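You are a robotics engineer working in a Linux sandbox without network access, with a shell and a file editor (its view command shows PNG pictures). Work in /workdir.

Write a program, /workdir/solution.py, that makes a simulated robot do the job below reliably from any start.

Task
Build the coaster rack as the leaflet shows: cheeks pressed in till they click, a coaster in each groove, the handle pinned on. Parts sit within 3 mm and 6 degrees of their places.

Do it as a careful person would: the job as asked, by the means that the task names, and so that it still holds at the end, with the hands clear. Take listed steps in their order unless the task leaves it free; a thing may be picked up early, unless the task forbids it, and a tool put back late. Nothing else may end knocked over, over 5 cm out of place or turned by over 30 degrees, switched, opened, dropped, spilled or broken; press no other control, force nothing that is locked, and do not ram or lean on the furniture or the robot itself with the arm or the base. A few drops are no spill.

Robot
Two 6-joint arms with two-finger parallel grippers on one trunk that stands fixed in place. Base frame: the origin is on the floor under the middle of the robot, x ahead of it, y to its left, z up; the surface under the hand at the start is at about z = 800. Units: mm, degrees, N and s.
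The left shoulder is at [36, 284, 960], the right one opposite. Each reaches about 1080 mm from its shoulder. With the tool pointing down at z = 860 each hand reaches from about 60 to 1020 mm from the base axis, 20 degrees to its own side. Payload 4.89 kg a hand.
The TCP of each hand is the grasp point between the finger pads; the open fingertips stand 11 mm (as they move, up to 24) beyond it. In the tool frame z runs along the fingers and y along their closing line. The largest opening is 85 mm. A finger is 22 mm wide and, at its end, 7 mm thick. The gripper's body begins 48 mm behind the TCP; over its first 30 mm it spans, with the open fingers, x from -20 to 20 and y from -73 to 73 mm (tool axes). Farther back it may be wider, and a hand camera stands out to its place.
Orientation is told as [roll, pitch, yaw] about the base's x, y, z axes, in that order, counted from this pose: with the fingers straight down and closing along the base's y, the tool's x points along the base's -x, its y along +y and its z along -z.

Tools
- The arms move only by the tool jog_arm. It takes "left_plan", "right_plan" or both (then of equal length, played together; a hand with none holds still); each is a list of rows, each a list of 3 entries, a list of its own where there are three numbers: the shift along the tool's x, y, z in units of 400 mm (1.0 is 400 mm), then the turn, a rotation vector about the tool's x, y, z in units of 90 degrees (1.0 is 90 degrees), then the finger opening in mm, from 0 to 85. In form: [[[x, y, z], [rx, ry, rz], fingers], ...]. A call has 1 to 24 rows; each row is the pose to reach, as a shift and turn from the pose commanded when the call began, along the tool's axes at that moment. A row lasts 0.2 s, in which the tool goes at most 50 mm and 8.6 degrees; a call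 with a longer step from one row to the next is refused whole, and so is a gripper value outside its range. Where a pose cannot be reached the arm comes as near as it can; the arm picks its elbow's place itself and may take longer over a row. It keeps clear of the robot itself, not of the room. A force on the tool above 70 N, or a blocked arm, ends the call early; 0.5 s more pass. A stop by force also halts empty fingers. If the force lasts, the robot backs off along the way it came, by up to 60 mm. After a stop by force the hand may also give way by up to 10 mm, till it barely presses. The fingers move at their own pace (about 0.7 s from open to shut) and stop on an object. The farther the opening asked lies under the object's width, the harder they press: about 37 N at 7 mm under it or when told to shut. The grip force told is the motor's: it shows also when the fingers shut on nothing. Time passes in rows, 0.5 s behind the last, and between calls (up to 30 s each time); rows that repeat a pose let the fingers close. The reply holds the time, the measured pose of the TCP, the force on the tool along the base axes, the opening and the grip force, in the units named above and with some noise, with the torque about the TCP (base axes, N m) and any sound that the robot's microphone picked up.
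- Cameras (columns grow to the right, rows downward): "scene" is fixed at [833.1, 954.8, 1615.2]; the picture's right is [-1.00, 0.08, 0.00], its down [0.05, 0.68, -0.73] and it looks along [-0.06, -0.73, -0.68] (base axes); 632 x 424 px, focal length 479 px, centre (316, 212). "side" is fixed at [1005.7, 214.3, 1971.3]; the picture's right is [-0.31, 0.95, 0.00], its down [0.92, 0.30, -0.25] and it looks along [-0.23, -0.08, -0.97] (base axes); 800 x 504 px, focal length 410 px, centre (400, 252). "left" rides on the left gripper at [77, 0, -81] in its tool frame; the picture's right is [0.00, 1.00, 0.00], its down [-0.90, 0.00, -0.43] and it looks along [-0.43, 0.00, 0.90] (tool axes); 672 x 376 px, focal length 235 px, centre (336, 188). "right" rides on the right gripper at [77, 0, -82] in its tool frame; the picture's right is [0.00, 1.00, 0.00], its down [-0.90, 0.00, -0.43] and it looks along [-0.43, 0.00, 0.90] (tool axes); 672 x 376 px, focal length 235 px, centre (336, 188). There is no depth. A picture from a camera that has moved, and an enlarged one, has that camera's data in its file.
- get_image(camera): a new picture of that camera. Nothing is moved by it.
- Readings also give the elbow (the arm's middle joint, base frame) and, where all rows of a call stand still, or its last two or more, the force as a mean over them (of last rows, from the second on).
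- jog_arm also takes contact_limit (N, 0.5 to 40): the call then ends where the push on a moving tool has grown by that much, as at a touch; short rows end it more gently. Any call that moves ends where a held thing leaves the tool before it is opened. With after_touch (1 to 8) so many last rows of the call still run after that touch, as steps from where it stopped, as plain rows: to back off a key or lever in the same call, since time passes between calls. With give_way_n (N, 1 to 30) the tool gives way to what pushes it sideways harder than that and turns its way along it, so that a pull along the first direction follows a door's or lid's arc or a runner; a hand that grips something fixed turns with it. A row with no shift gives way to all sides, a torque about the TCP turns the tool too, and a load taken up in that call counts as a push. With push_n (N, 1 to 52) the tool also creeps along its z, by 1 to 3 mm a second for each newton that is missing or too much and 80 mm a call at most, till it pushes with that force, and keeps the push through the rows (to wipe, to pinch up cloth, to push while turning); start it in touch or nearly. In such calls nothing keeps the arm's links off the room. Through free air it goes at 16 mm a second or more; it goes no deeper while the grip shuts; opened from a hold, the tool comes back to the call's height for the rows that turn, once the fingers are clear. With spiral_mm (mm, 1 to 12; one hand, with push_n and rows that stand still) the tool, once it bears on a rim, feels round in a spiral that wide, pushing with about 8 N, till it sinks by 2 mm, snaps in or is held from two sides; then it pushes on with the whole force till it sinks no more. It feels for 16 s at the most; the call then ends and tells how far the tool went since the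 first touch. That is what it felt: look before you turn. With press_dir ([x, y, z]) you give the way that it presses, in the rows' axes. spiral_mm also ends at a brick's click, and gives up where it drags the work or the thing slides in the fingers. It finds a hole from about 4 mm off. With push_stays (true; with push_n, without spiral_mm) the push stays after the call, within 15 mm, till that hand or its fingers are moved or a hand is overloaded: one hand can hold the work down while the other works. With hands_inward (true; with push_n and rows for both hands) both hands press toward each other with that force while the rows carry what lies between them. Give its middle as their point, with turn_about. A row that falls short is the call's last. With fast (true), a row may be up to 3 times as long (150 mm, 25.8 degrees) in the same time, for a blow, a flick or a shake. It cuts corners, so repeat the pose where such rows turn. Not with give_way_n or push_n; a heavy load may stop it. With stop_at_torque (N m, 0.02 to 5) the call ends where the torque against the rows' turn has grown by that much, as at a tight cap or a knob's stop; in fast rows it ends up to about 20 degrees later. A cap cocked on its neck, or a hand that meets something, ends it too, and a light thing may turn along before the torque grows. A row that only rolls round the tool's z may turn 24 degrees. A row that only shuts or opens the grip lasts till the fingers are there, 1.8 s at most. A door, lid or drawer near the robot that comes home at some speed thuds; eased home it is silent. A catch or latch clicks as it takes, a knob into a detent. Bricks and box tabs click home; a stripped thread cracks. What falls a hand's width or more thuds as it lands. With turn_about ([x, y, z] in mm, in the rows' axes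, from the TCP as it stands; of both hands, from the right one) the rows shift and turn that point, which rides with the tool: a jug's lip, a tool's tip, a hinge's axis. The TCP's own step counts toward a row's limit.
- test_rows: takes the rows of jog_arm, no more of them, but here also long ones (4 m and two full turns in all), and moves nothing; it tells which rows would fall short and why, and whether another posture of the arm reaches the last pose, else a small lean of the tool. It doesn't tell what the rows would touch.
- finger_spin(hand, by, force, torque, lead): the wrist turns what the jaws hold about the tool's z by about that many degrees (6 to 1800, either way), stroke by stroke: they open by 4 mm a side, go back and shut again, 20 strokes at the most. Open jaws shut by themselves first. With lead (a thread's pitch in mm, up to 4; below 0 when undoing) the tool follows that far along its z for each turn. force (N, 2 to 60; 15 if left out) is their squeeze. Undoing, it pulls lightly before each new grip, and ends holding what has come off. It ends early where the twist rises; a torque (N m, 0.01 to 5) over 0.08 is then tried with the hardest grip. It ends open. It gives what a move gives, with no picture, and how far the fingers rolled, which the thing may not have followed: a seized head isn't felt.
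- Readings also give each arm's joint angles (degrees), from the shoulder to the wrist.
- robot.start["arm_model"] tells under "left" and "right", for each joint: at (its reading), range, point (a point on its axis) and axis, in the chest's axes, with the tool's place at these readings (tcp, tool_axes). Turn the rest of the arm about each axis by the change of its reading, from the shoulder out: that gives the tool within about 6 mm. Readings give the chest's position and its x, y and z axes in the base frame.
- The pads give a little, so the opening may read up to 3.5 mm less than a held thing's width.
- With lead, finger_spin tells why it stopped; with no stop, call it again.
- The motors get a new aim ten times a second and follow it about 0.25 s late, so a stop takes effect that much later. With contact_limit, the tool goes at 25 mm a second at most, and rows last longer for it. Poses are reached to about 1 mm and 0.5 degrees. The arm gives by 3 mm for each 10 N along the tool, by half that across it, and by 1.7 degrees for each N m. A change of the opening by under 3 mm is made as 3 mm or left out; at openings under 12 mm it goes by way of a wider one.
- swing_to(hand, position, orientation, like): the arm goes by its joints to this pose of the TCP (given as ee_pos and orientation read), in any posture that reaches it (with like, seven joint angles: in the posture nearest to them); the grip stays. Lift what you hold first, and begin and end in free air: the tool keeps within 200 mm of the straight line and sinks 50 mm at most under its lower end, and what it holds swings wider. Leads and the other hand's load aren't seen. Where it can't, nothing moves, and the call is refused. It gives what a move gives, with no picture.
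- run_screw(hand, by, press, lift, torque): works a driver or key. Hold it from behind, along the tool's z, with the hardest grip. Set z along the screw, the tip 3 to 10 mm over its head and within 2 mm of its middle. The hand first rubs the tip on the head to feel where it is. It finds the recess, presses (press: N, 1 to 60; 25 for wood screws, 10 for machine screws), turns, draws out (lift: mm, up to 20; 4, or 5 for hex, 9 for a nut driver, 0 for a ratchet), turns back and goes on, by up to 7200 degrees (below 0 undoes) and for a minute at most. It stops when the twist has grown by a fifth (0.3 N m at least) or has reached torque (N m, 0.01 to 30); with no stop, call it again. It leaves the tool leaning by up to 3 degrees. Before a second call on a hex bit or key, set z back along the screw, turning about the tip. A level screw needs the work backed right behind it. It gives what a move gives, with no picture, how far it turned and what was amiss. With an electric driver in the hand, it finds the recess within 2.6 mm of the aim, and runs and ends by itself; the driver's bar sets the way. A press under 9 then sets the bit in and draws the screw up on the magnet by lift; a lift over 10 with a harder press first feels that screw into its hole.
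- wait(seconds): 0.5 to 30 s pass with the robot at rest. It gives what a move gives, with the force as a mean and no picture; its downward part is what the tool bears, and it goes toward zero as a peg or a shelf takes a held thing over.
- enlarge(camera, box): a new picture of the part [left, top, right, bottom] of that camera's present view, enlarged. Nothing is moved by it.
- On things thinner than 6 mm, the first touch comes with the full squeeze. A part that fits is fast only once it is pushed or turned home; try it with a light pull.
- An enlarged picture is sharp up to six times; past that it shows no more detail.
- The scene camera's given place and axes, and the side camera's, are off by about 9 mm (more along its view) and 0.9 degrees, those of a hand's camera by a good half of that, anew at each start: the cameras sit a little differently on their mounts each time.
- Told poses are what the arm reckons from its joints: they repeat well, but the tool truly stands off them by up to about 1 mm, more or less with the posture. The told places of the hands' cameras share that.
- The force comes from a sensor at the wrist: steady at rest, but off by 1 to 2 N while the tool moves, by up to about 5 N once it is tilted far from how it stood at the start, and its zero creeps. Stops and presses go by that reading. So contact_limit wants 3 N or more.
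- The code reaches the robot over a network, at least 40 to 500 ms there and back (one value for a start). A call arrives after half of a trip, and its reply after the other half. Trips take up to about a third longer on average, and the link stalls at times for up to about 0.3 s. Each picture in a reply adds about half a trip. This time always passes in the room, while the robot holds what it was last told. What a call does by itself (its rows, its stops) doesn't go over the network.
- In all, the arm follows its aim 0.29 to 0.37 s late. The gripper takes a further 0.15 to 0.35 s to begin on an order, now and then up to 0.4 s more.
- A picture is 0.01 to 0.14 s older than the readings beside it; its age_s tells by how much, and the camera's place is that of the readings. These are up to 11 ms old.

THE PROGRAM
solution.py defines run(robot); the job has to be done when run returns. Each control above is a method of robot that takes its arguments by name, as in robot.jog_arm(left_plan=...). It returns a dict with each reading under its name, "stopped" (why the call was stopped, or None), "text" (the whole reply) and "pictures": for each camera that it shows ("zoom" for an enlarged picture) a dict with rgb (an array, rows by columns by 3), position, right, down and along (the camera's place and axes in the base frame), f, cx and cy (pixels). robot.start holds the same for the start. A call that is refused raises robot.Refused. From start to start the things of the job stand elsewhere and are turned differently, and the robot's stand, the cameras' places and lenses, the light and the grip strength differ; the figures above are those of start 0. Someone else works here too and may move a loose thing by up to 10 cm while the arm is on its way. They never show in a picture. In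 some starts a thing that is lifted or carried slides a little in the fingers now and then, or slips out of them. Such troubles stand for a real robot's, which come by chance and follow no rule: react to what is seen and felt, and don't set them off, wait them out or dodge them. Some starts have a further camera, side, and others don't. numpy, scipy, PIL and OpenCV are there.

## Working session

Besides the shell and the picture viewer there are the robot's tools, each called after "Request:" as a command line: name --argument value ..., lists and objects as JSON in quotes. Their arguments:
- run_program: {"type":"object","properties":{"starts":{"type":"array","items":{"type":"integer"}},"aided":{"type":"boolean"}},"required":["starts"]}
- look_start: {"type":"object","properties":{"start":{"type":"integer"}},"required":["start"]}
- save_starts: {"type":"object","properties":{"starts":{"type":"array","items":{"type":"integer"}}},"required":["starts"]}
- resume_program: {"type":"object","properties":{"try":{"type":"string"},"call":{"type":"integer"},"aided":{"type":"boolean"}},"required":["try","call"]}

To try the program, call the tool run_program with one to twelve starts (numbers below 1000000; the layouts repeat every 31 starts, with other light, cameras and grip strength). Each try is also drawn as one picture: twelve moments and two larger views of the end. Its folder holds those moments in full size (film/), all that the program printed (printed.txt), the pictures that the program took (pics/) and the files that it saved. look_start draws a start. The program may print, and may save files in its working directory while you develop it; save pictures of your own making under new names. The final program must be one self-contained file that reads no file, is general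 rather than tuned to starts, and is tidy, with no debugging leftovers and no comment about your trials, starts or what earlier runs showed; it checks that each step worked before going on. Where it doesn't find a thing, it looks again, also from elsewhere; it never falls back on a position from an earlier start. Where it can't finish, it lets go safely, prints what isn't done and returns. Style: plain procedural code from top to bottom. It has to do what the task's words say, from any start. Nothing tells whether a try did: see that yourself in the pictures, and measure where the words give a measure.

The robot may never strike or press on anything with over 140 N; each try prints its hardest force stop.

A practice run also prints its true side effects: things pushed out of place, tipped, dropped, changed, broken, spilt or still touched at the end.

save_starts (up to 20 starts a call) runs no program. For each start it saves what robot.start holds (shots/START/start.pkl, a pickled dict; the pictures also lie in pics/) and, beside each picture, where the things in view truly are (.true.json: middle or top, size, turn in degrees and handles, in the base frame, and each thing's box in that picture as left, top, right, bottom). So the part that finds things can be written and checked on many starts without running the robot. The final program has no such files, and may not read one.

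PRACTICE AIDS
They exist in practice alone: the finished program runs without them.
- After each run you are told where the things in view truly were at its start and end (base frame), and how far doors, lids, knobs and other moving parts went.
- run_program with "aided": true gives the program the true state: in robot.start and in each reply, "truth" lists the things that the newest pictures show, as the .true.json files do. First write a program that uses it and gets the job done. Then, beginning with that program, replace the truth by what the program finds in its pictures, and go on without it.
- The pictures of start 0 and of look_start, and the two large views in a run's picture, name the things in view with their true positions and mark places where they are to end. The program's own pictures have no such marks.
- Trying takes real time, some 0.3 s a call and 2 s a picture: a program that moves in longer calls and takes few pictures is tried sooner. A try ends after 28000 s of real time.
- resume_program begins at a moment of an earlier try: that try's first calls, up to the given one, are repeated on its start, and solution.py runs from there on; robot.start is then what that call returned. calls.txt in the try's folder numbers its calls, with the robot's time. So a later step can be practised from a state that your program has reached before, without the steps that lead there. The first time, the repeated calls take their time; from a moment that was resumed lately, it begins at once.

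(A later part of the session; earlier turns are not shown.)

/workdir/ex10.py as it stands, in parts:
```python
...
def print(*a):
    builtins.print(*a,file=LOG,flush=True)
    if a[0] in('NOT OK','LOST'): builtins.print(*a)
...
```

Request:
run_program --starts '[1302,1303,1304,1305,1307,1308,1310,1312,1318,1320,1324,1330]'

```text
start 1302: the program ran to its end; ended at 723 s after 413 calls; force stops 0; side effects: none; picture: runs/054_start1302/film.png
truly, at the start (base frame, mm): oiled coaster middle [876.0, 176.0, 859.0], turned -135.0 degrees; oiled coaster middle [851.0, 151.0, 859.0], turned -135.0 degrees; oiled coaster middle [825.0, 125.0, 859.0], turned -135.0 degrees; oiled coaster middle [800.0, 100.0, 859.0], turned -135.0 degrees; tusk pin middle [426.0, -183.0, 813.0], turned -166.0 degrees; tusk pin middle [450.0, -310.0, 807.0], turned 141.0 degrees; rack handle middle [631.0, -222.0, 812.0], turned 56.0 degrees; rack cheek middle [576.0, -124.0, 884.0], turned -135.0 degrees; rack cheek middle [542.0, -158.0, 884.0], turned -135.0 degrees; rack foot middle [666.0, 6.0, 819.0], turned -135.0 degrees; clamp pad middle [631.0, -326.0, 830.0], slid to -0.0 (shut 0.0, open 30.0); rack kit board middle [686.0, -14.0, 811.0], turned -135.0 degrees; press platen middle [783.0, -349.0, 946.0], slid to -0.0 (shut 0.0, open 70.0); clear acrylic offcut middle [382.0, -458.0, 755.0], turned -153.0 degrees; black suction head middle [607.0, -529.0, 885.0], turned -135.0 degrees; short grey plastic strip middle [426.0, -522.0, 808.0], turned -135.0 degrees
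truly, at the end (base frame, mm): oiled coaster middle [676.0, 16.0, 864.0], turned -135.0 degrees; oiled coaster middle [655.0, -5.0, 864.0], turned -135.0 degrees; oiled coaster middle [697.0, 37.0, 864.0], turned -135.0 degrees; oiled coaster middle [634.0, -27.0, 864.0], turned -135.0 degrees; tusk pin middle [606.0, -55.0, 945.0], turned -135.0 degrees; tusk pin middle [725.0, 65.0, 945.0], turned 45.0 degrees; rack handle middle [665.0, 5.0, 935.0], turned 45.0 degrees; rack cheek middle [721.0, 61.0, 890.0], turned -135.0 degrees; rack cheek middle [610.0, -51.0, 890.0], turned -135.0 degrees; rack foot middle [666.0, 5.0, 819.0], turned -135.0 degrees; rack kit board middle [686.0, -14.0, 811.0], turned -135.0 degrees; pine blank middle [933.0, -88.0, 834.0], turned -133.0 degrees; pine blank middle [932.0, -88.0, 822.0], turned -133.0 degrees; pine blank middle [932.0, -88.0, 810.0], turned -135.0 degrees; blue parts box middle [972.0, -46.0, 822.0], turned -135.0 degrees; pine blank middle [1012.0, -5.0, 834.0], turned -134.0 degrees
truly, parts that move: clamp pad slides from 0 (shut) to 30 (open) mm: -0 at the start, -0 to -0 on the way, -0 at the end; press platen slides from 0 (shut) to 70 (open) mm: -0 at the start, -0 to -0 on the way, -0 at the end; fittings drawer slides from 0 (shut) to 340 (open) mm: 0 at the start, 0 to 0 on the way, 0 at the end; transfer pusher slides from 0 (shut) to 122 (open) mm: -0 at the start, -0 to -0 on the way, -0 at the end; packing drawer slides from 0 (shut) to 340 (open) mm: 0 at the start, 0 to 0 on the way, 0 at the end

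start 1303: the program ran to its end; ended at 788 s after 401 calls; force stops 0; side effects: none; picture: runs/054_start1303/film.png
truly, at the start (base frame, mm): oiled coaster middle [947.0, 247.0, 859.0], turned -135.0 degrees; oiled coaster middle [921.0, 222.0, 859.0], turned -135.0 degrees; oiled coaster middle [896.0, 196.0, 859.0], turned -135.0 degrees; oiled coaster middle [870.0, 171.0, 859.0], turned -135.0 degrees; tusk pin middle [674.0, -127.0, 816.0], turned -8.0 degrees; tusk pin middle [524.0, -201.0, 807.0], turned 133.0 degrees; rack handle middle [802.0, 11.0, 822.0], turned -135.0 degrees; rack cheek middle [646.0, -54.0, 884.0], turned -135.0 degrees; rack cheek middle [612.0, -88.0, 884.0], turned -135.0 degrees; rack foot middle [737.0, 77.0, 819.0], turned -135.0 degrees; rack kit board middle [757.0, 57.0, 811.0], turned -135.0 degrees; clamp pad middle [702.0, -255.0, 830.0], slid to -0.0 (shut 0.0, open 30.0); cork scrap middle [580.0, -491.0, 879.0], turned -135.0 degrees; short grey plastic strip middle [496.0, -451.0, 808.0], turned -135.0 degrees; clear acrylic offcut middle [453.0, -387.0, 755.0], turned -153.0 degrees; black suction head middle [677.0, -458.0, 885.0], turned -135.0 degrees
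truly, at the end (base frame, mm): oiled coaster middle [747.0, 86.0, 864.0], turned -135.0 degrees; oiled coaster middle [726.0, 65.0, 864.0], turned -135.0 degrees; oiled coaster middle [768.0, 107.0, 864.0], turned -135.0 degrees; oiled coaster middle [704.0, 45.0, 864.0], turned -135.0 degrees; tusk pin middle [796.0, 136.0, 945.0], turned 45.0 degrees; tusk pin middle [676.0, 16.0, 945.0], turned -135.0 degrees; rack handle middle [736.0, 76.0, 935.0], turned -135.0 degrees; rack cheek middle [792.0, 132.0, 890.0], turned -135.0 degrees; rack cheek middle [681.0, 20.0, 890.0], turned -135.0 degrees; rack foot middle [737.0, 76.0, 819.0], turned -135.0 degrees; rack kit board middle [757.0, 57.0, 811.0], turned -135.0 degrees; pine blank middle [1004.0, -17.0, 834.0], turned -133.0 degrees; pine blank middle [1003.0, -17.0, 822.0], turned -133.0 degrees; pine blank middle [1003.0, -17.0, 810.0], turned -135.0 degrees; pine blank middle [1082.0, 66.0, 834.0], turned -134.0 degrees; blue parts box middle [1043.0, 25.0, 822.0], turned -135.0 degrees
truly, parts that move: clamp pad slides from 0 (shut) to 30 (open) mm: -0 at the start, -0 to -0 on the way, -0 at the end; press platen slides from 0 (shut) to 70 (open) mm: -0 at the start, -0 to -0 on the way, -0 at the end; fittings drawer slides from 0 (shut) to 340 (open) mm: 0 at the start, 0 to 0 on the way, 0 at the end; transfer pusher slides from 0 (shut) to 122 (open) mm: -0 at the start, -0 to -0 on the way, -0 at the end; packing drawer slides from 0 (shut) to 340 (open) mm: 0 at the start, 0 to 0 on the way, 0 at the end

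start 1304: the program ran to its end; ended at 722 s after 465 calls; force stops 0; side effects: none; picture: runs/054_start1304/film.png
truly, at the start (base frame, mm): oiled coaster middle [876.0, 105.0, 859.0], turned -135.0 degrees; oiled coaster middle [851.0, 80.0, 859.0], turned -135.0 degrees; oiled coaster middle [825.0, 54.0, 859.0], turned -135.0 degrees; oiled coaster middle [800.0, 29.0, 859.0], turned -135.0 degrees; tusk pin middle [401.0, -240.0, 812.0], turned 12.0 degrees; tusk pin middle [536.0, -318.0, 817.0], turned -111.0 degrees; rack handle middle [607.0, -21.0, 813.0], turned -138.0 degrees; rack cheek middle [576.0, -195.0, 884.0], turned -135.0 degrees; rack cheek middle [542.0, -229.0, 884.0], turned -135.0 degrees; clamp pad middle [631.0, -397.0, 830.0], slid to -0.0 (shut 0.0, open 30.0); rack foot middle [666.0, -65.0, 819.0], turned -135.0 degrees; press platen middle [783.0, -420.0, 946.0], slid to -0.0 (shut 0.0, open 70.0); rack kit board middle [686.0, -85.0, 811.0], turned -135.0 degrees; grooved pine coaster middle [711.0, -519.0, 864.0], turned -135.0 degrees; black suction head middle [607.0, -600.0, 885.0], turned -135.0 degrees; fittings drawer middle [636.0, -151.0, 675.0], slid to 0.0 (shut 0.0, open 340.0)
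truly, at the end (base frame, mm): oiled coaster middle [677.0, -54.0, 864.0], turned -135.0 degrees; oiled coaster middle [656.0, -75.0, 864.0], turned -135.0 degrees; oiled coaster middle [698.0, -32.0, 864.0], turned -135.0 degrees; oiled coaster middle [635.0, -97.0, 864.0], turned -135.0 degrees; tusk pin middle [727.0, -5.0, 945.0], turned 45.0 degrees; tusk pin middle [607.0, -124.0, 945.0], turned -135.0 degrees; rack handle middle [667.0, -64.0, 935.0], turned -135.0 degrees; rack cheek middle [722.0, -9.0, 890.0], turned -135.0 degrees; rack cheek middle [611.0, -120.0, 890.0], turned -135.0 degrees; rack foot middle [666.0, -65.0, 819.0], turned -135.0 degrees; rack kit board middle [686.0, -85.0, 811.0], turned -135.0 degrees; press platen middle [783.0, -420.0, 946.0], slid to -0.0 (shut 0.0, open 70.0); clamp pad middle [631.0, -397.0, 830.0], slid to -0.0 (shut 0.0, open 30.0); pine blank middle [933.0, -159.0, 834.0], turned -133.0 degrees; pine blank middle [932.0, -158.0, 822.0], turned -133.0 degrees; pine blank middle [932.0, -159.0, 810.0], turned -135.0 degrees
truly, parts that move: clamp pad slides from 0 (shut) to 30 (open) mm: -0 at the start, -0 to -0 on the way, -0 at the end; press platen slides from 0 (shut) to 70 (open) mm: -0 at the start, -0 to -0 on the way, -0 at the end; fittings drawer slides from 0 (shut) to 340 (open) mm: 0 at the start, 0 to 0 on the way, 0 at the end; transfer pusher slides from 0 (shut) to 122 (open) mm: -0 at the start, -0 to -0 on the way, -0 at the end; packing drawer slides from 0 (shut) to 340 (open) mm: 0 at the start, 0 to 0 on the way, 0 at the end

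start 1305: the program ran to its end; ended at 830 s after 443 calls; force stops 0; side effects: none; picture: runs/054_start1305/film.png
truly, at the start (base frame, mm): oiled coaster middle [395.0, 694.0, 859.0], turned -90.0 degrees; oiled coaster middle [395.0, 658.0, 859.0], turned -90.0 degrees; oiled coaster middle [395.0, 622.0, 859.0], turned -90.0 degrees; oiled coaster middle [395.0, 586.0, 859.0], turned -90.0 degrees; tusk pin middle [478.0, 228.0, 815.0], turned -166.0 degrees; tusk pin middle [501.0, 144.0, 807.0], turned 80.0 degrees; rack handle middle [506.0, 628.0, 812.0], turned -84.0 degrees; rack cheek middle [395.0, 269.0, 884.0], turned -90.0 degrees; rack cheek middle [395.0, 221.0, 884.0], turned -90.0 degrees; rack foot middle [367.0, 425.0, 819.0], turned -90.0 degrees; rack kit board middle [395.0, 425.0, 811.0], turned -90.0 degrees; pine blank middle [622.0, 547.0, 834.0], turned -88.0 degrees; pine blank middle [621.0, 547.0, 822.0], turned -88.0 degrees; pine blank middle [622.0, 547.0, 810.0], turned -90.0 degrees; blue parts box middle [620.0, 605.0, 822.0], turned -90.0 degrees; pine blank middle [619.0, 662.0, 834.0], turned -89.0 degrees
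truly, at the end (base frame, mm): oiled coaster middle [367.0, 441.0, 864.0], turned -90.0 degrees; oiled coaster middle [367.0, 410.0, 864.0], turned -90.0 degrees; oiled coaster middle [368.0, 471.0, 864.0], turned -90.0 degrees; oiled coaster middle [367.0, 381.0, 864.0], turned -90.0 degrees; tusk pin middle [367.0, 341.0, 945.0], turned -90.0 degrees; tusk pin middle [367.0, 510.0, 945.0], turned 90.0 degrees; rack handle middle [367.0, 426.0, 935.0], turned -90.0 degrees; rack cheek middle [367.0, 505.0, 890.0], turned -90.0 degrees; rack cheek middle [367.0, 347.0, 890.0], turned -90.0 degrees; rack foot middle [367.0, 426.0, 819.0], turned -90.0 degrees; press platen middle [701.0, 257.0, 946.0], slid to -0.0 (shut 0.0, open 70.0); rack kit board middle [395.0, 425.0, 811.0], turned -90.0 degrees; clamp pad middle [577.0, 166.0, 830.0], slid to -0.0 (shut 0.0, open 30.0); pine blank middle [622.0, 547.0, 834.0], turned -88.0 degrees; pine blank middle [621.0, 547.0, 822.0], turned -88.0 degrees; pine blank middle [622.0, 547.0, 810.0], turned -90.0 degrees
truly, parts that move: press platen slides from 0 (shut) to 70 (open) mm: -0 at the start, -0 to -0 on the way, -0 at the end; clamp pad slides from 0 (shut) to 30 (open) mm: -0 at the start, -0 to -0 on the way, -0 at the end; fittings drawer slides from 0 (shut) to 340 (open) mm: 0 at the start, 0 to 0 on the way, 0 at the end; transfer pusher slides from 0 (shut) to 122 (open) mm: -0 at the start, -0 to -0 on the way, -0 at the end; packing drawer slides from 0 (shut) to 340 (open) mm: 0 at the start, 0 to 0 on the way, 0 at the end

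start 1307: the program ran to its end; ended at 879 s after 406 calls; force stops 0; side effects: none; picture: runs/054_start1307/film.png
truly, at the start (base frame, mm): oiled coaster middle [445.0, 794.0, 859.0], turned -90.0 degrees; oiled coaster middle [445.0, 758.0, 859.0], turned -90.0 degrees; oiled coaster middle [445.0, 722.0, 859.0], turned -90.0 degrees; oiled coaster middle [445.0, 686.0, 859.0], turned -90.0 degrees; tusk pin middle [380.0, 293.0, 816.0], turned -139.0 degrees; tusk pin middle [451.0, 181.0, 807.0], turned 156.0 degrees; rack handle middle [509.0, 525.0, 822.0], turned -90.0 degrees; rack cheek middle [445.0, 369.0, 884.0], turned -90.0 degrees; rack cheek middle [445.0, 321.0, 884.0], turned -90.0 degrees; rack foot middle [417.0, 525.0, 819.0], turned -90.0 degrees; rack kit board middle [445.0, 525.0, 811.0], turned -90.0 degrees; cork scrap middle [708.0, 12.0, 879.0], turned -90.0 degrees; cork scrap middle [728.0, 11.0, 879.0], turned -90.0 degrees; short grey plastic strip middle [620.0, -18.0, 808.0], turned -90.0 degrees; press platen middle [751.0, 357.0, 946.0], slid to -0.0 (shut 0.0, open 70.0); long grey plastic bar middle [620.0, -81.0, 809.0], turned -90.0 degrees
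truly, at the end (base frame, mm): oiled coaster middle [417.0, 539.0, 864.0], turned -90.0 degrees; oiled coaster middle [417.0, 510.0, 864.0], turned -90.0 degrees; oiled coaster middle [417.0, 569.0, 864.0], turned -90.0 degrees; oiled coaster middle [418.0, 479.0, 864.0], turned -90.0 degrees; tusk pin middle [417.0, 439.0, 945.0], turned -90.0 degrees; tusk pin middle [418.0, 608.0, 945.0], turned 90.0 degrees; rack handle middle [417.0, 524.0, 935.0], turned -90.0 degrees; rack cheek middle [417.0, 603.0, 890.0], turned -90.0 degrees; rack cheek middle [417.0, 445.0, 890.0], turned -90.0 degrees; rack foot middle [417.0, 524.0, 819.0], turned -90.0 degrees; rack kit board middle [445.0, 525.0, 811.0], turned -90.0 degrees; pine blank middle [672.0, 647.0, 834.0], turned -88.0 degrees; pine blank middle [671.0, 647.0, 822.0], turned -88.0 degrees; pine blank middle [672.0, 647.0, 810.0], turned -90.0 degrees; blue parts box middle [670.0, 705.0, 822.0], turned -90.0 degrees; pine blank middle [669.0, 762.0, 834.0], turned -89.0 degrees
truly, parts that move: press platen slides from 0 (shut) to 70 (open) mm: -0 at the start, -0 to -0 on the way, -0 at the end; clamp pad slides from 0 (shut) to 30 (open) mm: -0 at the start, -0 to -0 on the way, -0 at the end; fittings drawer slides from 0 (shut) to 340 (open) mm: 0 at the start, 0 to 0 on the way, 0 at the end; transfer pusher slides from 0 (shut) to 122 (open) mm: -0 at the start, -0 to -0 on the way, -0 at the end; packing drawer slides from 0 (shut) to 340 (open) mm: 0 at the start, 0 to 0 on the way, 0 at the end

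start 1308: the program ran to its end; ended at 764 s after 402 calls; force stops 0; side effects: none; picture: runs/054_start1308/film.png
truly, at the start (base frame, mm): oiled coaster middle [911.0, 141.0, 859.0], turned -135.0 degrees; oiled coaster middle [886.0, 115.0, 859.0], turned -135.0 degrees; oiled coaster middle [861.0, 90.0, 859.0], turned -135.0 degrees; oiled coaster middle [835.0, 65.0, 859.0], turned -135.0 degrees; tusk pin middle [644.0, -209.0, 816.0], turned 24.0 degrees; tusk pin middle [514.0, -249.0, 816.0], turned 88.0 degrees; rack handle middle [767.0, -95.0, 822.0], turned -135.0 degrees; rack cheek middle [611.0, -160.0, 884.0], turned -135.0 degrees; rack cheek middle [577.0, -194.0, 884.0], turned -135.0 degrees; clamp pad middle [667.0, -361.0, 830.0], slid to -0.0 (shut 0.0, open 30.0); clear acrylic offcut middle [417.0, -493.0, 755.0], turned -153.0 degrees; rack foot middle [701.0, -30.0, 819.0], turned -135.0 degrees; short grey plastic strip middle [461.0, -557.0, 808.0], turned -135.0 degrees
truly, at the end (base frame, mm): oiled coaster middle [712.0, -19.0, 864.0], turned -134.0 degrees; oiled coaster middle [691.0, -40.0, 864.0], turned -135.0 degrees; oiled coaster middle [734.0, 2.0, 864.0], turned -135.0 degrees; oiled coaster middle [670.0, -61.0, 864.0], turned -135.0 degrees; tusk pin middle [762.0, 31.0, 945.0], turned 45.0 degrees; tusk pin middle [643.0, -89.0, 945.0], turned -135.0 degrees; rack handle middle [702.0, -29.0, 935.0], turned -135.0 degrees; rack cheek middle [758.0, 27.0, 890.0], turned -135.0 degrees; rack cheek middle [646.0, -85.0, 890.0], turned -135.0 degrees; rack foot middle [702.0, -29.0, 819.0], turned -135.0 degrees; rack kit board middle [721.0, -49.0, 811.0], turned -135.0 degrees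; press platen middle [819.0, -385.0, 946.0], slid to -0.0 (shut 0.0, open 70.0); clamp pad middle [667.0, -361.0, 830.0], slid to -0.0 (shut 0.0, open 30.0); pine blank middle [968.0, -123.0, 834.0], turned -133.0 degrees; pine blank middle [968.0, -123.0, 822.0], turned -133.0 degrees; pine blank middle [968.0, -123.0, 810.0], turned -135.0 degrees
truly, parts that move: clamp pad slides from 0 (shut) to 30 (open) mm: -0 at the start, -0 to -0 on the way, -0 at the end; press platen slides from 0 (shut) to 70 (open) mm: -0 at the start, -0 to -0 on the way, -0 at the end; transfer pusher slides from 0 (shut) to 122 (open) mm: -0 at the start, -0 to -0 on the way, -0 at the end; fittings drawer slides from 0 (shut) to 340 (open) mm: 0 at the start, 0 to 0 on the way, 0 at the end; packing drawer slides from 0 (shut) to 340 (open) mm: 0 at the start, 0 to 0 on the way, 0 at the end

start 1310: the program ran to its end; ended at 749 s after 443 calls; force stops 0; side effects: none; picture: runs/054_start1310/film.png
truly, at the start (base frame, mm): oiled coaster middle [445.0, 694.0, 859.0], turned -90.0 degrees; oiled coaster middle [445.0, 658.0, 859.0], turned -90.0 degrees; oiled coaster middle [445.0, 622.0, 859.0], turned -90.0 degrees; oiled coaster middle [445.0, 586.0, 859.0], turned -90.0 degrees; tusk pin middle [526.0, 217.0, 815.0], turned -172.0 degrees; tusk pin middle [544.0, 153.0, 812.0], turned 34.0 degrees; rack handle middle [551.0, 367.0, 816.0], turned -105.0 degrees; rack cheek middle [445.0, 269.0, 884.0], turned -90.0 degrees; rack cheek middle [445.0, 221.0, 884.0], turned -90.0 degrees; coaster rack leaflet middle [424.0, 956.0, 933.0], turned -90.0 degrees; clamp pad middle [627.0, 166.0, 830.0], slid to -0.0 (shut 0.0, open 30.0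); tools drawer middle [457.0, 907.0, 675.0], slid to 0.0 (shut 0.0, open 340.0); cork pad middle [665.0, 815.0, 811.0], turned -90.0 degrees; cork pad middle [666.0, 813.0, 808.0], turned -93.0 degrees; cork pad middle [666.0, 816.0, 805.0], turned -88.0 degrees; green cork tray middle [665.0, 815.0, 809.0], turned -90.0 degrees
truly, at the end (base frame, mm): oiled coaster middle [417.0, 441.0, 864.0], turned -90.0 degrees; oiled coaster middle [417.0, 410.0, 864.0], turned -90.0 degrees; oiled coaster middle [417.0, 470.0, 864.0], turned -90.0 degrees; oiled coaster middle [417.0, 381.0, 864.0], turned -90.0 degrees; tusk pin middle [417.0, 341.0, 945.0], turned -90.0 degrees; tusk pin middle [417.0, 510.0, 945.0], turned 90.0 degrees; rack handle middle [417.0, 426.0, 935.0], turned -90.0 degrees; rack cheek middle [417.0, 504.0, 890.0], turned -90.0 degrees; rack cheek middle [417.0, 346.0, 890.0], turned -90.0 degrees; rack foot middle [417.0, 425.0, 819.0], turned -90.0 degrees; press platen middle [751.0, 257.0, 946.0], slid to -0.0 (shut 0.0, open 70.0); rack kit board middle [445.0, 425.0, 811.0], turned -90.0 degrees; clamp pad middle [627.0, 166.0, 830.0], slid to -0.0 (shut 0.0, open 30.0); pine blank middle [672.0, 547.0, 834.0], turned -88.0 degrees; pine blank middle [671.0, 547.0, 822.0], turned -88.0 degrees; pine blank middle [672.0, 547.0, 810.0], turned -90.0 degrees
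truly, parts that move: clamp pad slides from 0 (shut) to 30 (open) mm: -0 at the start, -0 to -0 on the way, -0 at the end; tools drawer slides from 0 (shut) to 340 (open) mm: 0 at the start, 0 to 0 on the way, 0 at the end; press platen slides from 0 (shut) to 70 (open) mm: -0 at the start, -0 to -0 on the way, -0 at the end; fittings drawer slides from 0 (shut) to 340 (open) mm: 0 at the start, 0 to 0 on the way, 0 at the end; transfer pusher slides from 0 (shut) to 122 (open) mm: -0 at the start, -0 to -0 on the way, -0 at the end; packing drawer slides from 0 (shut) to 340 (open) mm: 0 at the start, 0 to 0 on the way, 0 at the end

start 1312: the program ran to its end; ended at 838 s after 450 calls; force stops 0; side effects: none; picture: runs/054_start1312/film.png
truly, at the start (base frame, mm): oiled coaster middle [445.0, 794.0, 859.0], turned -90.0 degrees; oiled coaster middle [445.0, 758.0, 859.0], turned -90.0 degrees; oiled coaster middle [445.0, 722.0, 859.0], turned -90.0 degrees; oiled coaster middle [445.0, 686.0, 859.0], turned -90.0 degrees; tusk pin middle [390.0, 288.0, 816.0], turned 168.0 degrees; tusk pin middle [545.0, 256.0, 812.0], turned 178.0 degrees; rack handle middle [509.0, 525.0, 822.0], turned -90.0 degrees; rack cheek middle [445.0, 369.0, 884.0], turned -90.0 degrees; rack cheek middle [445.0, 321.0, 884.0], turned -90.0 degrees; coaster rack leaflet middle [441.0, 1068.0, 933.0], turned -87.0 degrees; cork scrap middle [707.0, 13.0, 879.0], turned -90.0 degrees; short grey plastic strip middle [620.0, -18.0, 808.0], turned -90.0 degrees; cork scrap middle [727.0, 11.0, 879.0], turned -90.0 degrees; black suction head middle [753.0, 105.0, 885.0], turned -90.0 degrees; grey plastic plate middle [656.0, -19.0, 807.0], turned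 -90.0 degrees; long grey plastic bar middle [620.0, -81.0, 809.0], turned -90.0 degrees
truly, at the end (base frame, mm): oiled coaster middle [417.0, 540.0, 864.0], turned -90.0 degrees; oiled coaster middle [416.0, 509.0, 864.0], turned -90.0 degrees; oiled coaster middle [417.0, 569.0, 864.0], turned -90.0 degrees; oiled coaster middle [415.0, 479.0, 864.0], turned -90.0 degrees; tusk pin middle [417.0, 439.0, 945.0], turned -90.0 degrees; tusk pin middle [417.0, 609.0, 945.0], turned 90.0 degrees; rack handle middle [416.0, 524.0, 935.0], turned -90.0 degrees; rack cheek middle [416.0, 603.0, 890.0], turned -90.0 degrees; rack cheek middle [416.0, 445.0, 890.0], turned -90.0 degrees; rack foot middle [416.0, 524.0, 819.0], turned -90.0 degrees; rack kit board middle [445.0, 525.0, 811.0], turned -90.0 degrees; pine blank middle [672.0, 647.0, 834.0], turned -88.0 degrees; pine blank middle [671.0, 647.0, 822.0], turned -88.0 degrees; pine blank middle [672.0, 647.0, 810.0], turned -90.0 degrees; blue parts box middle [670.0, 705.0, 822.0], turned -90.0 degrees; pine blank middle [669.0, 762.0, 834.0], turned -89.0 degrees
truly, parts that move: press platen slides from 0 (shut) to 70 (open) mm: -0 at the start, -0 to -0 on the way, -0 at the end; clamp pad slides from 0 (shut) to 30 (open) mm: -0 at the start, -0 to -0 on the way, -0 at the end; fittings drawer slides from 0 (shut) to 340 (open) mm: 0 at the start, 0 to 0 on the way, 0 at the end; transfer pusher slides from 0 (shut) to 122 (open) mm: -0 at the start, -0 to -0 on the way, -0 at the end; packing drawer slides from 0 (shut) to 340 (open) mm: 0 at the start, 0 to 0 on the way, 0 at the end

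start 1318: the program ran to its end; ended at 765 s after 457 calls; force stops 0; side effects: none; picture: runs/054_start1318/film.png
truly, at the start (base frame, mm): oiled coaster middle [911.0, 141.0, 859.0], turned -135.0 degrees; oiled coaster middle [886.0, 115.0, 859.0], turned -135.0 degrees; oiled coaster middle [861.0, 90.0, 859.0], turned -135.0 degrees; oiled coaster middle [835.0, 64.0, 859.0], turned -135.0 degrees; tusk pin middle [481.0, -190.0, 816.0], turned -131.0 degrees; tusk pin middle [480.0, -316.0, 807.0], turned -84.0 degrees; rack handle middle [867.0, -51.0, 817.0], turned 38.0 degrees; rack cheek middle [611.0, -160.0, 884.0], turned -135.0 degrees; rack cheek middle [577.0, -194.0, 884.0], turned -135.0 degrees; clamp pad middle [667.0, -361.0, 830.0], slid to -0.0 (shut 0.0, open 30.0); press platen middle [819.0, -385.0, 946.0], slid to -0.0 (shut 0.0, open 70.0); rack foot middle [701.0, -30.0, 819.0], turned -135.0 degrees; black suction head middle [642.0, -564.0, 885.0], turned -135.0 degrees; rack kit board middle [721.0, -49.0, 811.0], turned -135.0 degrees; grooved pine coaster middle [746.0, -484.0, 864.0], turned -135.0 degrees; short grey plastic strip middle [461.0, -557.0, 808.0], turned -135.0 degrees
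truly, at the end (base frame, mm): oiled coaster middle [711.0, -19.0, 864.0], turned -135.0 degrees; oiled coaster middle [690.0, -40.0, 864.0], turned -135.0 degrees; oiled coaster middle [733.0, 1.0, 864.0], turned -135.0 degrees; oiled coaster middle [668.0, -61.0, 864.0], turned -135.0 degrees; tusk pin middle [641.0, -90.0, 945.0], turned -135.0 degrees; tusk pin middle [760.0, 30.0, 945.0], turned 45.0 degrees; rack handle middle [700.0, -30.0, 935.0], turned 45.0 degrees; rack cheek middle [757.0, 26.0, 890.0], turned -135.0 degrees; rack cheek middle [645.0, -86.0, 890.0], turned -135.0 degrees; rack foot middle [701.0, -30.0, 819.0], turned -135.0 degrees; rack kit board middle [721.0, -50.0, 811.0], turned -135.0 degrees; pine blank middle [968.0, -123.0, 834.0], turned -133.0 degrees; pine blank middle [968.0, -123.0, 822.0], turned -133.0 degrees; pine blank middle [968.0, -124.0, 810.0], turned -135.0 degrees; pine blank middle [1047.0, -40.0, 834.0], turned -134.0 degrees; blue parts box middle [1008.0, -81.0, 822.0], turned -135.0 degrees
truly, parts that move: clamp pad slides from 0 (shut) to 30 (open) mm: -0 at the start, -0 to -0 on the way, -0 at the end; press platen slides from 0 (shut) to 70 (open) mm: -0 at the start, -0 to -0 on the way, -0 at the end; fittings drawer slides from 0 (shut) to 340 (open) mm: 0 at the start, 0 to 0 on the way, 0 at the end; tools drawer slides from 0 (shut) to 340 (open) mm: 0 at the start, 0 to 0 on the way, 0 at the end; packing drawer slides from 0 (shut) to 340 (open) mm: 0 at the start, 0 to 0 on the way, 0 at the end

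start 1320: the program ran to its end; ended at 757 s after 456 calls; force stops 0; side effects: none; picture: runs/054_start1320/film.png
truly, at the start (base frame, mm): oiled coaster middle [395.0, 744.0, 859.0], turned -90.0 degrees; oiled coaster middle [395.0, 708.0, 859.0], turned -90.0 degrees; oiled coaster middle [395.0, 672.0, 859.0], turned -90.0 degrees; oiled coaster middle [395.0, 636.0, 859.0], turned -90.0 degrees; tusk pin middle [465.0, 261.0, 816.0], turned 37.0 degrees; tusk pin middle [489.0, 170.0, 809.0], turned 41.0 degrees; rack handle middle [459.0, 475.0, 822.0], turned -90.0 degrees; rack cheek middle [395.0, 319.0, 884.0], turned -90.0 degrees; rack cheek middle [395.0, 271.0, 884.0], turned -90.0 degrees; coaster rack leaflet middle [415.0, 1043.0, 933.0], turned -89.0 degrees; cork scrap middle [657.0, -38.0, 879.0], turned -90.0 degrees; short grey plastic strip middle [570.0, -68.0, 808.0], turned -90.0 degrees; clamp pad middle [577.0, 216.0, 830.0], slid to -0.0 (shut 0.0, open 30.0); clear acrylic offcut middle [494.0, -54.0, 755.0], turned -108.0 degrees; cork scrap middle [677.0, -39.0, 879.0], turned -90.0 degrees; black suction head middle [703.0, 55.0, 885.0], turned -90.0 degrees
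truly, at the end (base frame, mm): oiled coaster middle [368.0, 490.0, 864.0], turned -90.0 degrees; oiled coaster middle [367.0, 460.0, 864.0], turned -90.0 degrees; oiled coaster middle [367.0, 520.0, 864.0], turned -90.0 degrees; oiled coaster middle [369.0, 431.0, 864.0], turned -89.0 degrees; tusk pin middle [367.0, 391.0, 945.0], turned -90.0 degrees; tusk pin middle [367.0, 561.0, 945.0], turned 90.0 degrees; rack handle middle [368.0, 476.0, 935.0], turned -90.0 degrees; rack cheek middle [367.0, 555.0, 890.0], turned -90.0 degrees; rack cheek middle [367.0, 397.0, 890.0], turned -90.0 degrees; rack foot middle [367.0, 476.0, 819.0], turned -90.0 degrees; press platen middle [701.0, 307.0, 946.0], slid to -0.0 (shut 0.0, open 70.0); rack kit board middle [395.0, 475.0, 811.0], turned -90.0 degrees; clamp pad middle [577.0, 216.0, 830.0], slid to -0.0 (shut 0.0, open 30.0); pine blank middle [622.0, 597.0, 834.0], turned -88.0 degrees; pine blank middle [621.0, 597.0, 822.0], turned -88.0 degrees; pine blank middle [622.0, 597.0, 810.0], turned -90.0 degrees
truly, parts that move: clamp pad slides from 0 (shut) to 30 (open) mm: -0 at the start, -0 to -0 on the way, -0 at the end; press platen slides from 0 (shut) to 70 (open) mm: -0 at the start, -0 to -0 on the way, -0 at the end; fittings drawer slides from 0 (shut) to 340 (open) mm: 0 at the start, 0 to 0 on the way, 0 at the end; transfer pusher slides from 0 (shut) to 122 (open) mm: -0 at the start, -0 to -0 on the way, -0 at the end; packing drawer slides from 0 (shut) to 340 (open) mm: 0 at the start, 0 to 0 on the way, 0 at the end

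start 1324: the program ran to its end; ended at 743 s after 448 calls; force stops 0; side effects: none; picture: runs/054_start1324/film.png
truly, at the start (base frame, mm): oiled coaster middle [911.0, 141.0, 859.0], turned -135.0 degrees; oiled coaster middle [886.0, 115.0, 859.0], turned -135.0 degrees; oiled coaster middle [861.0, 90.0, 859.0], turned -135.0 degrees; oiled coaster middle [835.0, 64.0, 859.0], turned -135.0 degrees; tusk pin middle [659.0, 28.0, 812.0], turned 126.0 degrees; tusk pin middle [513.0, -235.0, 816.0], turned 27.0 degrees; rack handle middle [794.0, -87.0, 822.0], turned 69.0 degrees; rack cheek middle [611.0, -160.0, 884.0], turned -135.0 degrees; rack cheek middle [577.0, -194.0, 884.0], turned -135.0 degrees; clamp pad middle [667.0, -361.0, 830.0], slid to -0.0 (shut 0.0, open 30.0); rack foot middle [701.0, -30.0, 819.0], turned -135.0 degrees; rack kit board middle [721.0, -49.0, 811.0], turned -135.0 degrees; press platen middle [819.0, -385.0, 946.0], slid to -0.0 (shut 0.0, open 70.0); fittings drawer middle [671.0, -116.0, 675.0], slid to 0.0 (shut 0.0, open 340.0); grooved pine coaster middle [746.0, -484.0, 864.0], turned -135.0 degrees; black suction head middle [642.0, -564.0, 885.0], turned -135.0 degrees
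truly, at the end (base frame, mm): oiled coaster middle [712.0, -18.0, 864.0], turned -135.0 degrees; oiled coaster middle [692.0, -40.0, 864.0], turned -135.0 degrees; oiled coaster middle [733.0, 3.0, 864.0], turned -135.0 degrees; oiled coaster middle [671.0, -61.0, 864.0], turned -135.0 degrees; tusk pin middle [762.0, 31.0, 945.0], turned 45.0 degrees; tusk pin middle [642.0, -89.0, 945.0], turned -135.0 degrees; rack handle middle [702.0, -29.0, 935.0], turned 45.0 degrees; rack cheek middle [758.0, 27.0, 890.0], turned -135.0 degrees; rack cheek middle [646.0, -85.0, 890.0], turned -135.0 degrees; rack foot middle [702.0, -29.0, 819.0], turned -135.0 degrees; rack kit board middle [721.0, -49.0, 811.0], turned -135.0 degrees; press platen middle [819.0, -385.0, 946.0], slid to -0.0 (shut 0.0, open 70.0); clamp pad middle [667.0, -361.0, 830.0], slid to -0.0 (shut 0.0, open 30.0); pine blank middle [968.0, -123.0, 834.0], turned -133.0 degrees; pine blank middle [968.0, -123.0, 822.0], turned -133.0 degrees; pine blank middle [968.0, -124.0, 810.0], turned -135.0 degrees
truly, parts that move: clamp pad slides from 0 (shut) to 30 (open) mm: -0 at the start, -0 to -0 on the way, -0 at the end; press platen slides from 0 (shut) to 70 (open) mm: -0 at the start, -0 to -0 on the way, -0 at the end; fittings drawer slides from 0 (shut) to 340 (open) mm: 0 at the start, 0 to 0 on the way, 0 at the end

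start 1330: the program ran to its end; ended at 698 s after 423 calls; force stops 0; side effects: none; picture: runs/054_start1330/film.png
truly, at the start (base frame, mm): oiled coaster middle [911.0, 141.0, 859.0], turned -135.0 degrees; oiled coaster middle [886.0, 115.0, 859.0], turned -135.0 degrees; oiled coaster middle [861.0, 90.0, 859.0], turned -135.0 degrees; oiled coaster middle [835.0, 65.0, 859.0], turned -135.0 degrees; tusk pin middle [547.0, -200.0, 816.0], turned -44.0 degrees; tusk pin middle [516.0, -309.0, 807.0], turned -53.0 degrees; rack handle middle [761.0, -127.0, 822.0], turned 42.0 degrees; rack cheek middle [611.0, -160.0, 884.0], turned -135.0 degrees; rack cheek middle [577.0, -194.0, 884.0], turned -135.0 degrees; rack foot middle [701.0, -30.0, 819.0], turned -135.0 degrees; rack kit board middle [721.0, -49.0, 811.0], turned -135.0 degrees; clamp pad middle [667.0, -361.0, 830.0], slid to -0.0 (shut 0.0, open 30.0)
truly, at the end (base frame, mm): oiled coaster middle [711.0, -19.0, 864.0], turned -135.0 degrees; oiled coaster middle [691.0, -41.0, 864.0], turned -135.0 degrees; oiled coaster middle [733.0, 2.0, 864.0], turned -135.0 degrees; oiled coaster middle [669.0, -61.0, 864.0], turned -135.0 degrees; tusk pin middle [641.0, -90.0, 945.0], turned -135.0 degrees; tusk pin middle [761.0, 29.0, 945.0], turned 45.0 degrees; rack handle middle [701.0, -30.0, 935.0], turned 45.0 degrees; rack cheek middle [757.0, 26.0, 890.0], turned -135.0 degrees; rack cheek middle [645.0, -86.0, 890.0], turned -135.0 degrees; rack foot middle [701.0, -30.0, 819.0], turned -135.0 degrees; rack kit board middle [721.0, -49.0, 811.0], turned -135.0 degrees; pine blank middle [968.0, -123.0, 834.0], turned -133.0 degrees; pine blank middle [968.0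, -123.0, 822.0], turned -133.0 degrees; pine blank middle [968.0, -123.0, 810.0], turned -135.0 degrees; pine blank middle [1047.0, -40.0, 834.0], turned -134.0 degrees; blue parts box middle [1008.0, -81.0, 822.0], turned -135.0 degrees
truly, parts that move: clamp pad slides from 0 (shut) to 30 (open) mm: -0 at the start, -0 to -0 on the way, -0 at the end; press platen slides from 0 (shut) to 70 (open) mm: -0 at the start, -0 to -0 on the way, -0 at the end; fittings drawer slides from 0 (shut) to 340 (open) mm: 0 at the start, 0 to 0 on the way, 0 at the end; transfer pusher slides from 0 (shut) to 122 (open) mm: -0 at the start, -0 to -0 on the way, -0 at the end; packing drawer slides from 0 (shut) to 340 (open) mm: 0 at the start, 0 to 0 on the way, 0 at the end
```

```bash
cd /workdir; python3 - <<'E'
import numpy as np
# foot x,y,yaw ; coasters(4) ; pins(2) ; handle ; cheeks(2)   (heights: 864 / 945 / 935 / 890 in every try)
D={1302:(666,5,-135, 676,16,655,-5,697,37,634,-27, 606,-55,725,65, 665,5, 721,61,610,-51),
1303:(737,76,-135, 747,86,726,65,768,107,704,45, 796,136,676,16, 736,76, 792,132,681,20),
1304:(666,-65,-135, 677,-54,656,-75,698,-32,635,-97, 727,-5,607,-124, 667,-64, 722,-9,611,-120),
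1305:(367,426,-90, 367,441,367,410,368,471,367,381, 367,341,367,510, 367,426, 367,505,367,347),
1307:(417,524,-90, 417,539,417,510,417,569,418,479, 417,439,418,608, 417,524, 417,603,417,445),
1308:(702,-29,-135, 712,-19,691,-40,734,2,670,-61, 762,31,643,-89, 702,-29, 758,27,646,-85),
1310:(417,425,-90, 417,441,417,410,417,470,417,381, 417,341,417,510, 417,426, 417,504,417,346),
1312:(416,524,-90, 417,540,416,509,417,569,415,479, 417,439,417,609, 416,524, 416,603,416,445),
1318:(701,-30,-135, 711,-19,690,-40,733,1,668,-61, 641,-90,760,30, 700,-30, 757,26,645,-86),
1320:(367,476,-90, 368,490,367,460,367,520,369,431, 367,391,367,561, 368,476, 367,555,367,397),
1324:(702,-29,-135, 712,-18,692,-40,733,3,671,-61, 762,31,642,-89, 702,-29, 758,27,646,-85),
1330:(701,-30,-135, 711,-19,691,-41,733,2,669,-61, 641,-90,761,29, 701,-30, 757,26,645,-86)}
for s,d in D.items():
    a=np.radians(d[2]); R=np.array([[np.cos(a),np.sin(a)],[-np.sin(a),np.cos(a)]]); P=(np.reshape(d[3:],(-1,2))-d[:2])@R.T
    e=[]
    for pts,g in ((P[:4],(-45,-15,15,45)),(P[4:6],(-84.5,84.5)),(P[6:7],(0,)),(P[7:],(-79,79))):
        e+=[min(np.hypot(p[0]-x,p[1]) for p in pts) for x in g]
    print(s,round(max(e),1),end='; ')
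from PIL import Image
import glob
M=Image.new('RGB',(4*330,3*230))
for i,d in enumerate(sorted(glob.glob('runs/054_start*'))):
    im=Image.open(sorted(glob.glob(d+'/pics/*_zoom.png'))[-1]).convert('RGB').resize((330,185)); M.paste(im,(330*(i%4),230*(i//4)))
    print(repr(open(d+'/printed.txt').read()),end='')
print(sorted(glob.glob('runs/054_start1302/film/*'))[-3:])
M=Image.new('RGB',(4*316,3*212))
for i,d in enumerate(sorted(glob.glob('runs/054_start*'))):
    M.paste(Image.open(d+'/film.png').convert('RGB').crop((960,400,1276,600)).resize((316,212)),(316*(i%4),212*(i//4)))
M.save('/tmp/ends.png')
E
cmp solution.py runs/054_start1330/solution.py && echo same
```

```text
1302 1.0; 1303 1.4; 1304 1.4; 1305 1.0; 1307 1.1; 1308 0.9; 1310 1.0; 1312 1.4; 1318 1.4; 1320 2.0; 1324 0.8; 1330 0.8; ''''''''''''''''''''''''['runs/054_start1302/film/09_503s.png', 'runs/054_start1302/film/10_669s.png', 'runs/054_start1302/film/11_723s.png']
same
```

View /tmp/ends.png

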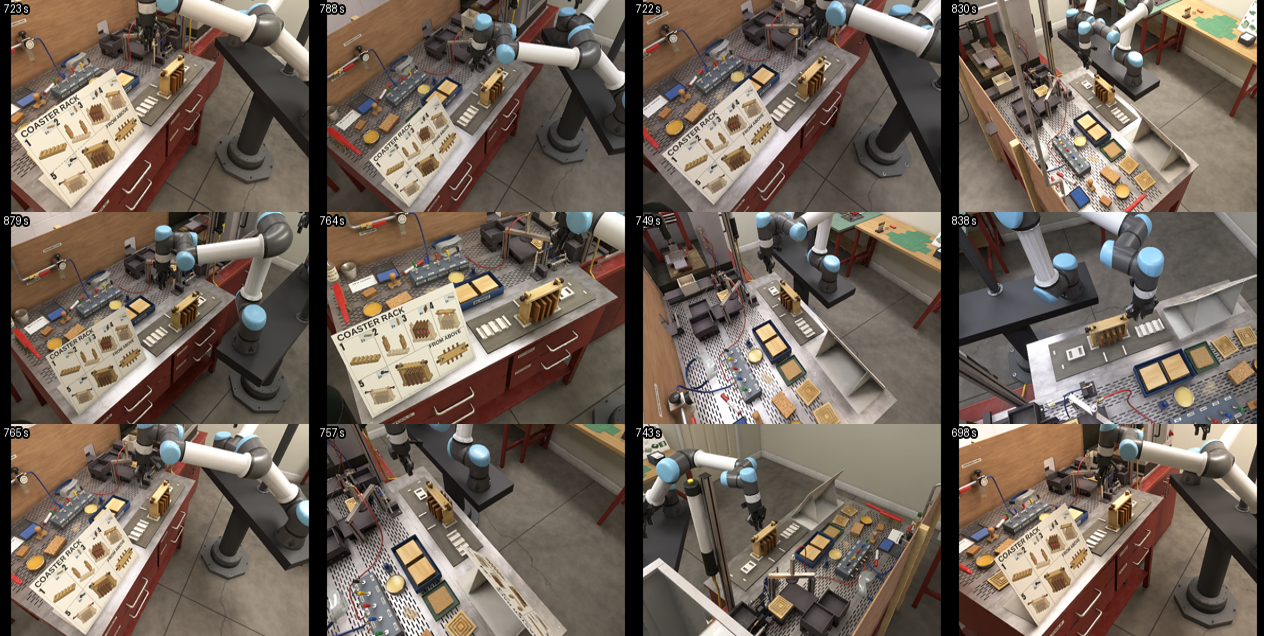

